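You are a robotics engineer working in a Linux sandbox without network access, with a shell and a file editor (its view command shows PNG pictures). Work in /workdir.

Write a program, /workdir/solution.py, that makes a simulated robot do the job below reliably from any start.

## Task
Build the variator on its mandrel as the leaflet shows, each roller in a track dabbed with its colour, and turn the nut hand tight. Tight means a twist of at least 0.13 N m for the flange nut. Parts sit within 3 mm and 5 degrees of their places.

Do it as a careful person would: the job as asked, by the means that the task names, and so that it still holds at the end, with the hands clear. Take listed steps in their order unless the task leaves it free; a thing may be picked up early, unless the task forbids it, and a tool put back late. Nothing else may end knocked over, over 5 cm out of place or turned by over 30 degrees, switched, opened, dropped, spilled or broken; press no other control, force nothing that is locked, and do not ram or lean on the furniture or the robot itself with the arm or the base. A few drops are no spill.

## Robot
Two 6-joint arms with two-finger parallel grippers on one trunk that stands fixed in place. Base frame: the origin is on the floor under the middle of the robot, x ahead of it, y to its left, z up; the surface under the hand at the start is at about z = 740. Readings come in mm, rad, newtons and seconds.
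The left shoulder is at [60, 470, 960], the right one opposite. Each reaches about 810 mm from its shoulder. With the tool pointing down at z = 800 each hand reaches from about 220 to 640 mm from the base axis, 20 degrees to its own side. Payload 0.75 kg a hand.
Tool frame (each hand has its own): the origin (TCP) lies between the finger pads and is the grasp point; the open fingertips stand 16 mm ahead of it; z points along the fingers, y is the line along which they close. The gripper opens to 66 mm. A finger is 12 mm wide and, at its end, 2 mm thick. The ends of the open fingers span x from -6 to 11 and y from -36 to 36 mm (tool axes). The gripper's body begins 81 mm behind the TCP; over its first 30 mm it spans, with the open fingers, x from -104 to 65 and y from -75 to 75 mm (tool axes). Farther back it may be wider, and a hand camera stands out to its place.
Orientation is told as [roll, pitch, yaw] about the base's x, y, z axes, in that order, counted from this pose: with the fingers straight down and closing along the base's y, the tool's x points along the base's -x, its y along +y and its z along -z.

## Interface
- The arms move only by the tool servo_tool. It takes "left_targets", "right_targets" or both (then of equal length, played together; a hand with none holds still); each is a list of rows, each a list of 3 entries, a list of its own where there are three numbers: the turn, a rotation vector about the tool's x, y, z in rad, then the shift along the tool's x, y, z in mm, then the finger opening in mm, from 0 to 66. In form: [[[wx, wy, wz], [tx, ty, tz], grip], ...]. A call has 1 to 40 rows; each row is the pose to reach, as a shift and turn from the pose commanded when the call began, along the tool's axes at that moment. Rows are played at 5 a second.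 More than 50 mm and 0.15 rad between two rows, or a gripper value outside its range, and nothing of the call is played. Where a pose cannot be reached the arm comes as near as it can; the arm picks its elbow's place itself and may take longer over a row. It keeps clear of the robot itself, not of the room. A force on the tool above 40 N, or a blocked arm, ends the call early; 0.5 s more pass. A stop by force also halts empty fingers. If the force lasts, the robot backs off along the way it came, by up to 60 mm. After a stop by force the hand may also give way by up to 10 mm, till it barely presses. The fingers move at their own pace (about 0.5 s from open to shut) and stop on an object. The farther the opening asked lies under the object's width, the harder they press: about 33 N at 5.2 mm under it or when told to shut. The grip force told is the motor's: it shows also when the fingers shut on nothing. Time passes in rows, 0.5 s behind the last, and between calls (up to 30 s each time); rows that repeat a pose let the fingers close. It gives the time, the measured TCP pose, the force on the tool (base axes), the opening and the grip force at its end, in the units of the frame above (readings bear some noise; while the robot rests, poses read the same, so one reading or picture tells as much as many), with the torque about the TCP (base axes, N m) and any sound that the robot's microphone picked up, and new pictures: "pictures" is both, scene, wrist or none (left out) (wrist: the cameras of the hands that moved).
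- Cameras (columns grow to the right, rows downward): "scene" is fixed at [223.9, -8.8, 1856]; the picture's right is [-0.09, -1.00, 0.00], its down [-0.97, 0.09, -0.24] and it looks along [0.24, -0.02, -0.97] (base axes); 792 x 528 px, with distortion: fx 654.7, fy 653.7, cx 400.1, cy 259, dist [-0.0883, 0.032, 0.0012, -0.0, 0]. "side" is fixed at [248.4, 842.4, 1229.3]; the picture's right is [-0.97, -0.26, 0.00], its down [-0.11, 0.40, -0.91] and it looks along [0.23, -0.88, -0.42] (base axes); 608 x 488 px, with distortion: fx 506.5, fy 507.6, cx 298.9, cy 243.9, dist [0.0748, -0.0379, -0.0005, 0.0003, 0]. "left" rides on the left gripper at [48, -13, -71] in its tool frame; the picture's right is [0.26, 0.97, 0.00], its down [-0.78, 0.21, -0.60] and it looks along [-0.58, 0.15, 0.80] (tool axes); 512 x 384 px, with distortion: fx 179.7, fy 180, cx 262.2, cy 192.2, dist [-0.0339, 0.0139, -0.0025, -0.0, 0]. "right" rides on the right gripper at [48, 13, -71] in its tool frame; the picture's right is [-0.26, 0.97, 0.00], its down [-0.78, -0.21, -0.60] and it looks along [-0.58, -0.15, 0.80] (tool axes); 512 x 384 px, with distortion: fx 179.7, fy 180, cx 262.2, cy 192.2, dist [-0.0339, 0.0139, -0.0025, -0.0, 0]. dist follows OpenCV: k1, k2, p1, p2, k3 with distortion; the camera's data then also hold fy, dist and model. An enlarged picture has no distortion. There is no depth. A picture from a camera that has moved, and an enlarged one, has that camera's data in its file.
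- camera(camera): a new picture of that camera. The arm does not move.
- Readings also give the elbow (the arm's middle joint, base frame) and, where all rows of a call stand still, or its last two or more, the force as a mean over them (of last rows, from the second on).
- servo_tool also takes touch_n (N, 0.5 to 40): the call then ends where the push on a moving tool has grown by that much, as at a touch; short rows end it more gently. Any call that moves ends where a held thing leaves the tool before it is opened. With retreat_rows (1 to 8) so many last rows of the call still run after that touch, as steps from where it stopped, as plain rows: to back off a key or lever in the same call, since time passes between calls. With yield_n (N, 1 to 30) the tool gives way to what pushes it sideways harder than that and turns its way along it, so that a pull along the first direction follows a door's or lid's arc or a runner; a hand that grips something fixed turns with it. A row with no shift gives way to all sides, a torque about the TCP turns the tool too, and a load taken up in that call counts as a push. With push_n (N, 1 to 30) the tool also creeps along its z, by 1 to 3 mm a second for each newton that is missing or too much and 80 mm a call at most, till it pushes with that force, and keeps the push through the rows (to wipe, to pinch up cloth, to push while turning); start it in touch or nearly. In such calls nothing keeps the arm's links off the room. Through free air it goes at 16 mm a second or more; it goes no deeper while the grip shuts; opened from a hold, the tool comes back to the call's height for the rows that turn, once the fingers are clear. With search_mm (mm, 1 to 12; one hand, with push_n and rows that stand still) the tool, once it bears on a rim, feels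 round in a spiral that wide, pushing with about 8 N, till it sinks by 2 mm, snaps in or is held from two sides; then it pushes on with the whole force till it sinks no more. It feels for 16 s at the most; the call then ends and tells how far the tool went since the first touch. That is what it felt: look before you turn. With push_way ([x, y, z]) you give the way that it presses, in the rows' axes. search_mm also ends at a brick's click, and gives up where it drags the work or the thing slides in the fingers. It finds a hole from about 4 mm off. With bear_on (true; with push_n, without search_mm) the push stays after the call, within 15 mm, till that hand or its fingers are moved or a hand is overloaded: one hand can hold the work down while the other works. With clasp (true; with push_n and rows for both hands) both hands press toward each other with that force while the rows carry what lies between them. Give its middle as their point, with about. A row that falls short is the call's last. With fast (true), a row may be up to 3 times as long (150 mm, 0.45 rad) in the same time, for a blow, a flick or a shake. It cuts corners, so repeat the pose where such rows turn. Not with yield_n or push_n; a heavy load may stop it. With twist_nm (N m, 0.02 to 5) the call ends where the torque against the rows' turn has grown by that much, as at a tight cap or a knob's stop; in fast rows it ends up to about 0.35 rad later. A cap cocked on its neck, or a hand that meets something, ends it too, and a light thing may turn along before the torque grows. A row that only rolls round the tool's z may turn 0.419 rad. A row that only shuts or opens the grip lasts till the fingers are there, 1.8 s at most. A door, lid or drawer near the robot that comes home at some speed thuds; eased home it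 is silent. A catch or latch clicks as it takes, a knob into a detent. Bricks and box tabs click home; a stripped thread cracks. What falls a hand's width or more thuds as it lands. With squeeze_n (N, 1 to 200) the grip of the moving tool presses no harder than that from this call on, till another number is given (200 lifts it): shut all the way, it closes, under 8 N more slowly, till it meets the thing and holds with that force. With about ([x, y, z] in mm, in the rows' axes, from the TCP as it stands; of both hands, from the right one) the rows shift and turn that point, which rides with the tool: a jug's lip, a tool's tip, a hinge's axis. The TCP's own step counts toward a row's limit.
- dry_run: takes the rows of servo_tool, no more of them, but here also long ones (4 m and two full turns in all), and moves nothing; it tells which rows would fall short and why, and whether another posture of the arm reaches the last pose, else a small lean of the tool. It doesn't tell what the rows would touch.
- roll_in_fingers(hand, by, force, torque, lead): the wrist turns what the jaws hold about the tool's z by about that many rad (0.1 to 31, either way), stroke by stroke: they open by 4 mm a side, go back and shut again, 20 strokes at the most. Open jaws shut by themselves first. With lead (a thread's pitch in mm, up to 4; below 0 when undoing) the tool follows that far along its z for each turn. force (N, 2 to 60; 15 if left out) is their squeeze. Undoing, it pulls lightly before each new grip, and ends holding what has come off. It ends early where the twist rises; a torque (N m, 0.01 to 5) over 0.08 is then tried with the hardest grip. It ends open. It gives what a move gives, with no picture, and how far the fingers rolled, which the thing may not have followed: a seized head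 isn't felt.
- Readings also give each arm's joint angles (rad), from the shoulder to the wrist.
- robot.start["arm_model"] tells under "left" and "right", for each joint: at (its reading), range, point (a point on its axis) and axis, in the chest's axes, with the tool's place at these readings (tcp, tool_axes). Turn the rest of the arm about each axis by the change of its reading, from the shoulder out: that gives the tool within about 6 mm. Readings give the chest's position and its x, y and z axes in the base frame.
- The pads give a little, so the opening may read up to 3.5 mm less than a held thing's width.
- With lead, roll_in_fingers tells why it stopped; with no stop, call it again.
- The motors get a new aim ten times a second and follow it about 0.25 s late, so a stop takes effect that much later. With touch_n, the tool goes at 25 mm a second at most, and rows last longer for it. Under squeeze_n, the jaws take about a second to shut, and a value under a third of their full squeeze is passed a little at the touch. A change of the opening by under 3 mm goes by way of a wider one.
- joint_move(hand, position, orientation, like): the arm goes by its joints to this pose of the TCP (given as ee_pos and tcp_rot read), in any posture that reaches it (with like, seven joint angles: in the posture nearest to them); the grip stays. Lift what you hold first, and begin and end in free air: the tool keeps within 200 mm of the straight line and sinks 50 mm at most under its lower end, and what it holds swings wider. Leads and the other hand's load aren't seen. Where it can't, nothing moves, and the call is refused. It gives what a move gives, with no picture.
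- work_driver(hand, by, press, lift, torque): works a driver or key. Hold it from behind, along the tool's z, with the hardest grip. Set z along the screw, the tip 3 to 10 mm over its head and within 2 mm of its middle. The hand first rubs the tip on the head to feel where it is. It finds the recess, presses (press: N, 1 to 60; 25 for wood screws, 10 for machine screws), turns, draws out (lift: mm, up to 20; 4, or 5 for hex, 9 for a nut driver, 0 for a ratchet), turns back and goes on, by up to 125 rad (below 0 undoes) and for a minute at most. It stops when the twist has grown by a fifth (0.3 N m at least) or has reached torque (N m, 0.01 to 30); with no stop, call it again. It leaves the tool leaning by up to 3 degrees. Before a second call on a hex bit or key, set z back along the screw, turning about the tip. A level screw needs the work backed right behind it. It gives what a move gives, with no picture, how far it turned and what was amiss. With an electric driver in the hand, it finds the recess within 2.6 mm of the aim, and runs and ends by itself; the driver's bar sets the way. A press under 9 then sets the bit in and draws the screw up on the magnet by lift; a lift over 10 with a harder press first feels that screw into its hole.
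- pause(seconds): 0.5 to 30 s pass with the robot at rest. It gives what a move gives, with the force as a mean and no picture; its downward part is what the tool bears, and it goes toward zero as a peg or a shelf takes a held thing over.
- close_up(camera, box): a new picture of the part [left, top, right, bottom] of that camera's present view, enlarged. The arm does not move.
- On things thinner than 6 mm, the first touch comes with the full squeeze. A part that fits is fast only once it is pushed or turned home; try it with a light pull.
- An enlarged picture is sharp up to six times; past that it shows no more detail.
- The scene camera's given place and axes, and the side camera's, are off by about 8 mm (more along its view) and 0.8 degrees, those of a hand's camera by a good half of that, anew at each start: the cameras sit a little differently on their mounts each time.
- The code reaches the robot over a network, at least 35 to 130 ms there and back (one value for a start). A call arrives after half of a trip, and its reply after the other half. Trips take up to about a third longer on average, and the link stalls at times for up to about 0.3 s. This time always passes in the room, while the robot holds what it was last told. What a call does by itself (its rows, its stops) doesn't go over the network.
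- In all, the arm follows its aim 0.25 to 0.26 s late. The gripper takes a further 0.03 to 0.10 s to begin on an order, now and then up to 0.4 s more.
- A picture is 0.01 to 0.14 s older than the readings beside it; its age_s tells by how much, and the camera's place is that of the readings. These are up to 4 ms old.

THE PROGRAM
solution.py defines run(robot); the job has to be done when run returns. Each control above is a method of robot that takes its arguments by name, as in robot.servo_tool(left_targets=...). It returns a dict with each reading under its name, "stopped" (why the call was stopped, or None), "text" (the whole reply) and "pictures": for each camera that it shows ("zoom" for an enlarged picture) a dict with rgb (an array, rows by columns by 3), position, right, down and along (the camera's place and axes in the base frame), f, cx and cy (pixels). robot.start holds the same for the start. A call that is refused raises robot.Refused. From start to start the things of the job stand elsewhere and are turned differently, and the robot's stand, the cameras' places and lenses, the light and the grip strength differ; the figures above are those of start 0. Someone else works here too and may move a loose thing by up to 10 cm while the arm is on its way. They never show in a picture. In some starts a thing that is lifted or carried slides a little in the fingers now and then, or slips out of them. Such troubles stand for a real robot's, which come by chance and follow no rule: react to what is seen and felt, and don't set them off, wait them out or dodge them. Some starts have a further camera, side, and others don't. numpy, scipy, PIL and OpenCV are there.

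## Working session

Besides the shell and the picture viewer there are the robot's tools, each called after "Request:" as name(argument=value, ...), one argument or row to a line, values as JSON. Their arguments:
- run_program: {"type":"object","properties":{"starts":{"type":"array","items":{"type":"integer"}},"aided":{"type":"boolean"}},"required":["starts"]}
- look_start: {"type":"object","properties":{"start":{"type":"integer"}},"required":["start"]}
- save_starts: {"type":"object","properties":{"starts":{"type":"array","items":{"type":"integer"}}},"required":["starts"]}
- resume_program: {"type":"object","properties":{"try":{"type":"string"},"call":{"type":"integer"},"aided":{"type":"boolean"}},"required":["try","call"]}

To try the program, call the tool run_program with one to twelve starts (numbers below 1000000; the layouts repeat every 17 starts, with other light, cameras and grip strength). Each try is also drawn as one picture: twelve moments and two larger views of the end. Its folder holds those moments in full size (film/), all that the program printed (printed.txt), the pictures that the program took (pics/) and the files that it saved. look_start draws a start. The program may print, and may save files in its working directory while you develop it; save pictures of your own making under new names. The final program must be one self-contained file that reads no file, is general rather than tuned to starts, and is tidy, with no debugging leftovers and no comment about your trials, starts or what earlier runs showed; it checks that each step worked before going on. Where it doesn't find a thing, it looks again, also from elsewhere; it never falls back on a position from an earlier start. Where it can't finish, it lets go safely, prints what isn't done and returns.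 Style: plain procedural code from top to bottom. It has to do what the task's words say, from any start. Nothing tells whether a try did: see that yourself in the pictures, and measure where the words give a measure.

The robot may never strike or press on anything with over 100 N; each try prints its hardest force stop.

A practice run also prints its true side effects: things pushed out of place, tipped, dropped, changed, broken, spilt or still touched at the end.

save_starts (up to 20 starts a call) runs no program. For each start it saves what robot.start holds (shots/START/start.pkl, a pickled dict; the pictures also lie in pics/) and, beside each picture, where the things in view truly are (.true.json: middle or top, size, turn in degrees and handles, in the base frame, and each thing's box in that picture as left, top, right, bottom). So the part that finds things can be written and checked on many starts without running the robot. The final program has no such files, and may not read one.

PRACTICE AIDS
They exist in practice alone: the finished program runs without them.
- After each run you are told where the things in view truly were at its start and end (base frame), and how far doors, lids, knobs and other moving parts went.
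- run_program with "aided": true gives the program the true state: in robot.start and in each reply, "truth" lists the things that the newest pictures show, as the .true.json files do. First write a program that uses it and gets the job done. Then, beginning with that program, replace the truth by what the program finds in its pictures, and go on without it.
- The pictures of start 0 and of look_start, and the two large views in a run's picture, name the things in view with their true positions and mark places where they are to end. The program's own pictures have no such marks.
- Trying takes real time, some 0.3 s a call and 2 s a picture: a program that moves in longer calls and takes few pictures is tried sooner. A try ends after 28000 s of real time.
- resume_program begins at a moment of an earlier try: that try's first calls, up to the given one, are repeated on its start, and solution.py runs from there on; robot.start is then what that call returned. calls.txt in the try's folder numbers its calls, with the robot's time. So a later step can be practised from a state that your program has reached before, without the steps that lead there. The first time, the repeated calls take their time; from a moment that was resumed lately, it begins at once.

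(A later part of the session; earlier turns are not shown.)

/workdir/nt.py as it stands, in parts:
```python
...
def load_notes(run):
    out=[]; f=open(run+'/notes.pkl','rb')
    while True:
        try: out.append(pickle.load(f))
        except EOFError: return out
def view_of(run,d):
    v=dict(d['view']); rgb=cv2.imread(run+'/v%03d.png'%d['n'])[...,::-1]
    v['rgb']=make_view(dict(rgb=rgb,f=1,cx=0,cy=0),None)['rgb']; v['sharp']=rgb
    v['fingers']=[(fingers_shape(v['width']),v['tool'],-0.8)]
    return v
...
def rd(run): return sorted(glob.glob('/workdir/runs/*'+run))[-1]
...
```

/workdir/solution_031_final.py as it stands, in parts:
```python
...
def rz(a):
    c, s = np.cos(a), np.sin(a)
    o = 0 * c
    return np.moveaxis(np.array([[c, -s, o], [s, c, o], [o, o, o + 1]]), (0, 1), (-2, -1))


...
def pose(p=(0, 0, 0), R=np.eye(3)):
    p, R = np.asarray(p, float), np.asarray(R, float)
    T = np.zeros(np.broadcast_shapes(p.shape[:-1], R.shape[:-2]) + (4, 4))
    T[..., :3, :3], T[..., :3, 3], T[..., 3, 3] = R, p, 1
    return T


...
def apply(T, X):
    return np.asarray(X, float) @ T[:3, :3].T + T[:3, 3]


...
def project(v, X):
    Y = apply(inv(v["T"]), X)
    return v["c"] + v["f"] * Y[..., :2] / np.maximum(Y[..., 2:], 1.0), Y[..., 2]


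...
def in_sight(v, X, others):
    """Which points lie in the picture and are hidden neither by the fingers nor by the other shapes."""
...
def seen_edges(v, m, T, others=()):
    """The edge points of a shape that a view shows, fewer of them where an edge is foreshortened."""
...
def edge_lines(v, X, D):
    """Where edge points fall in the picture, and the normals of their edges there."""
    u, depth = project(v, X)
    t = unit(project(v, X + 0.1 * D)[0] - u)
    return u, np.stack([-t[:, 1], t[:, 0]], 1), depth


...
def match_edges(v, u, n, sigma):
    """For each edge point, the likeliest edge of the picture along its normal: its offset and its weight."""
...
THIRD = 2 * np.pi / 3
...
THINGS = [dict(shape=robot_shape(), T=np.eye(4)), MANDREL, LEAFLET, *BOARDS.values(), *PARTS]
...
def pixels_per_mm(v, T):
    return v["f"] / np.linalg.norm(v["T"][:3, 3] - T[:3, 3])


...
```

View /workdir/pics/m.png

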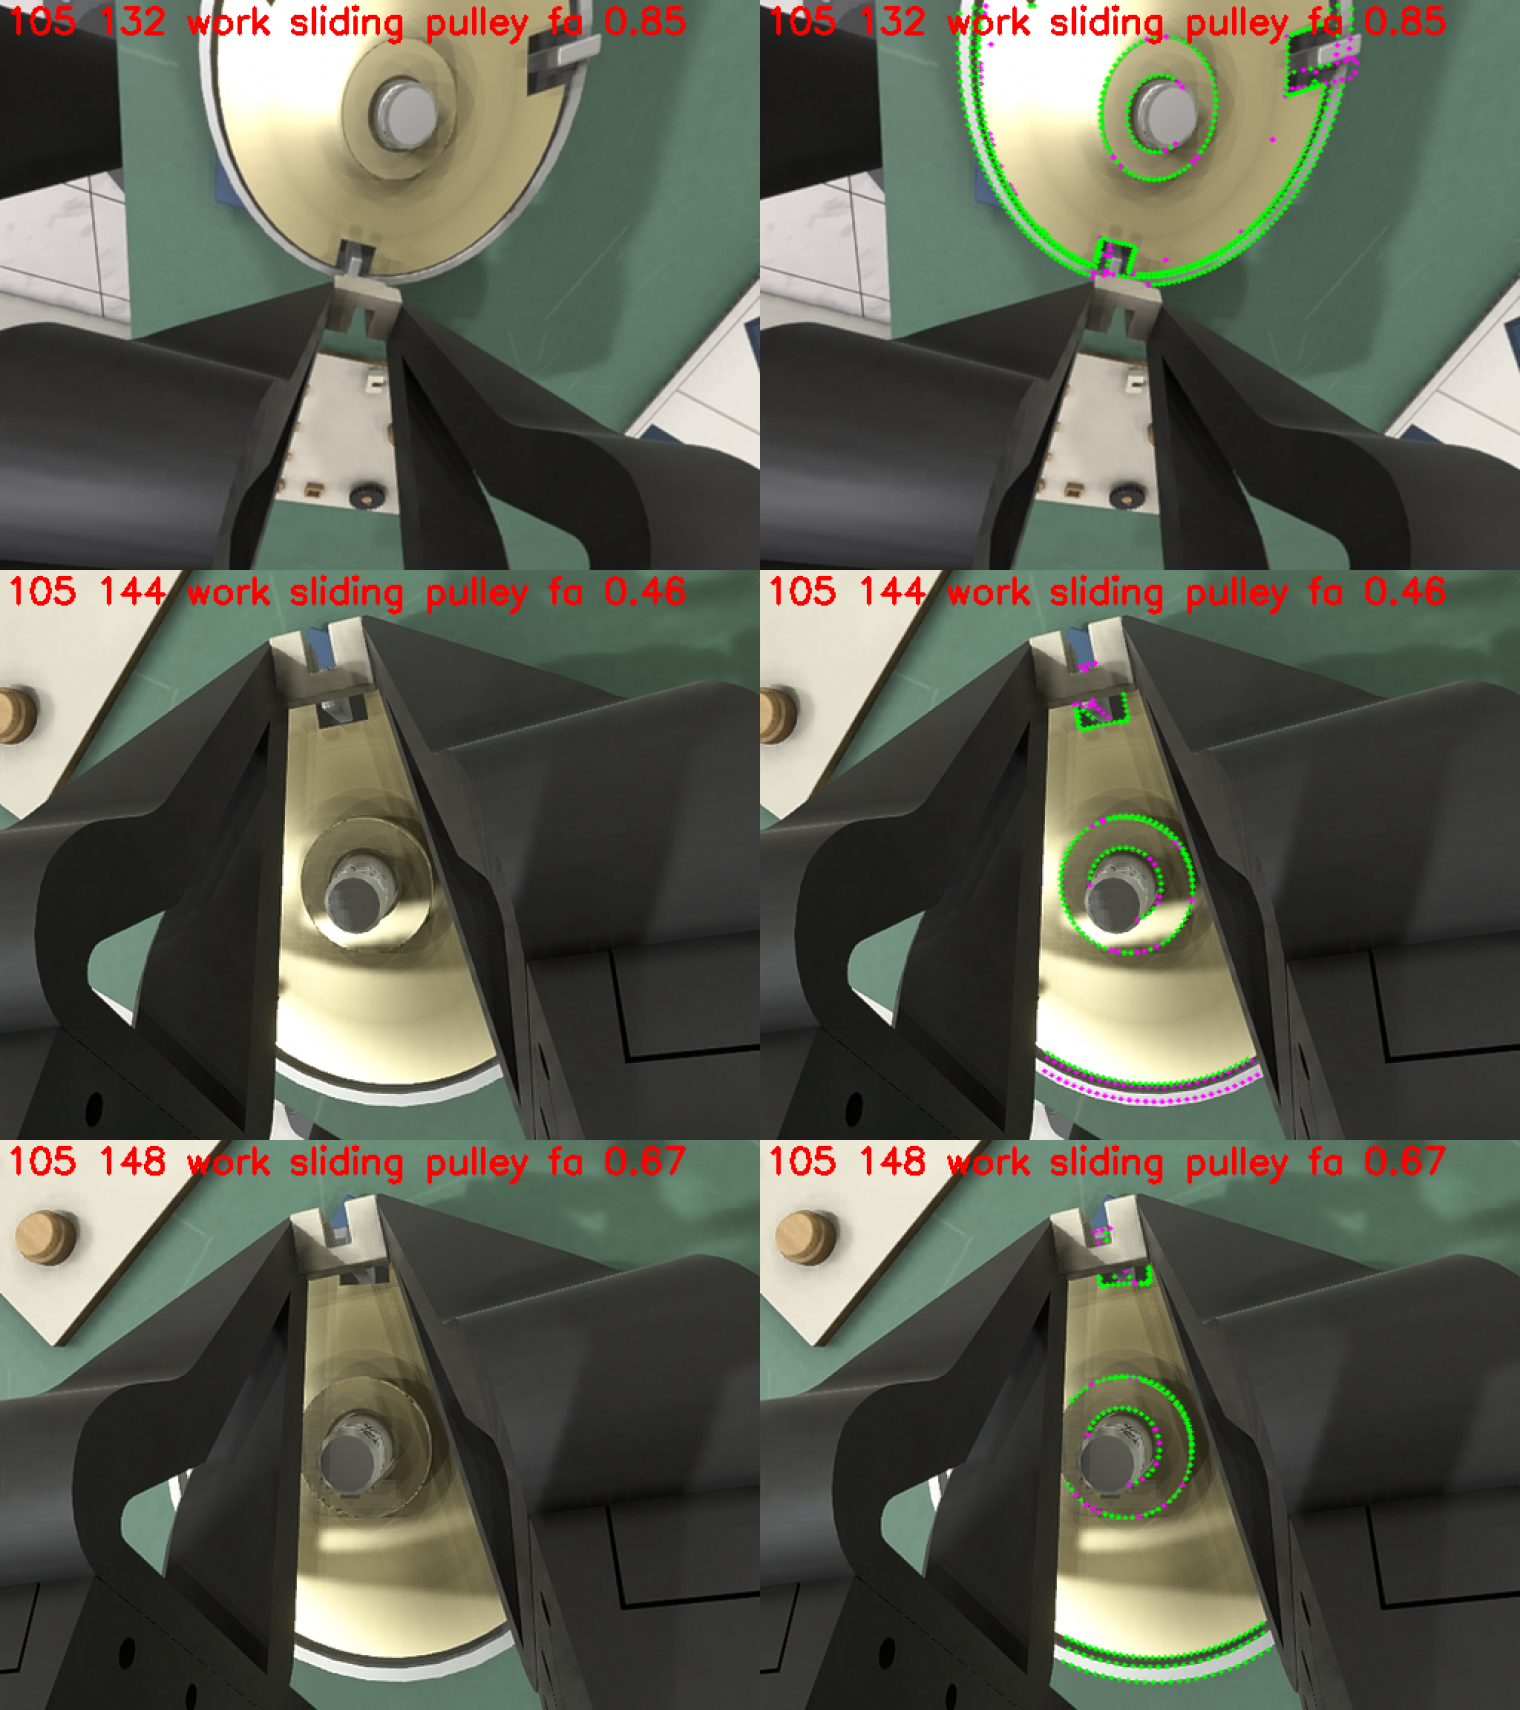

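```bash
cd /workdir; cat > t8.py <<'EOF'
from nt import *
ims=[]
def crop(v,X,r,items,solids,S=380):
    u,dep=project(v,X); k=S/2/(r*v['f']/dep)
    M=np.array([[k,0,S/2-k*u[0]],[0,k,S/2-k*u[1]]])
    im=cv2.warpAffine(np.ascontiguousarray(v['sharp'][...,::-1]),M,(S,S),flags=cv2.INTER_CUBIC); out=[im.copy()]
    for m,T in items:
        Xs,D=seen_edges(v,m,T,solids)
        if len(Xs)==0: continue
        uu,n,_=edge_lines(v,apply(T,Xs),D@T[:3,:3].T); o,w=match_edges(v,uu,n,0.7*pixels_per_mm(v,T))
        for p,ww in zip(uu@M[:,:2].T+M[:,2],w): cv2.circle(im,tuple((p*16).astype(int)),36,(0,255,0) if ww>0.4 else (255,0,255),-1,cv2.LINE_AA,4)
    return out+[im]
for arg in sys.argv[1:]:
    r,ns=arg.split(':'); ns=eval(ns+','); run=rd(r)
    for d in load_notes(run):
        if d['n'] in ns and d['tag'].startswith('work sl'):
            v=view_of(run,d); i,T=d['items'][0]; m=THINGS[i]['shape']
            solids=[(t['shape'],U) for j,(t,U) in enumerate(zip(THINGS,d['things'])) if U is not None and j!=i]
            for k in range(3):
                X=apply(T@pose(R=rz(k*THIRD)),[47.7,0,45.5])
                if in_sight(v,X[None],solids)[0]: ims+=crop(v,X,16,[(m,T)],solids)
ims=ims[:16]; ims+=[np.zeros_like(ims[0])]*(-len(ims)%4)
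cv2.imwrite('pics/m.png',np.vstack([np.hstack(ims[k:k+4]) for k in range(0,len(ims),4)]))
EOF
python3 t8.py start105:132 start114:125 start106:152 start102:185
```

```text
(no output)
```

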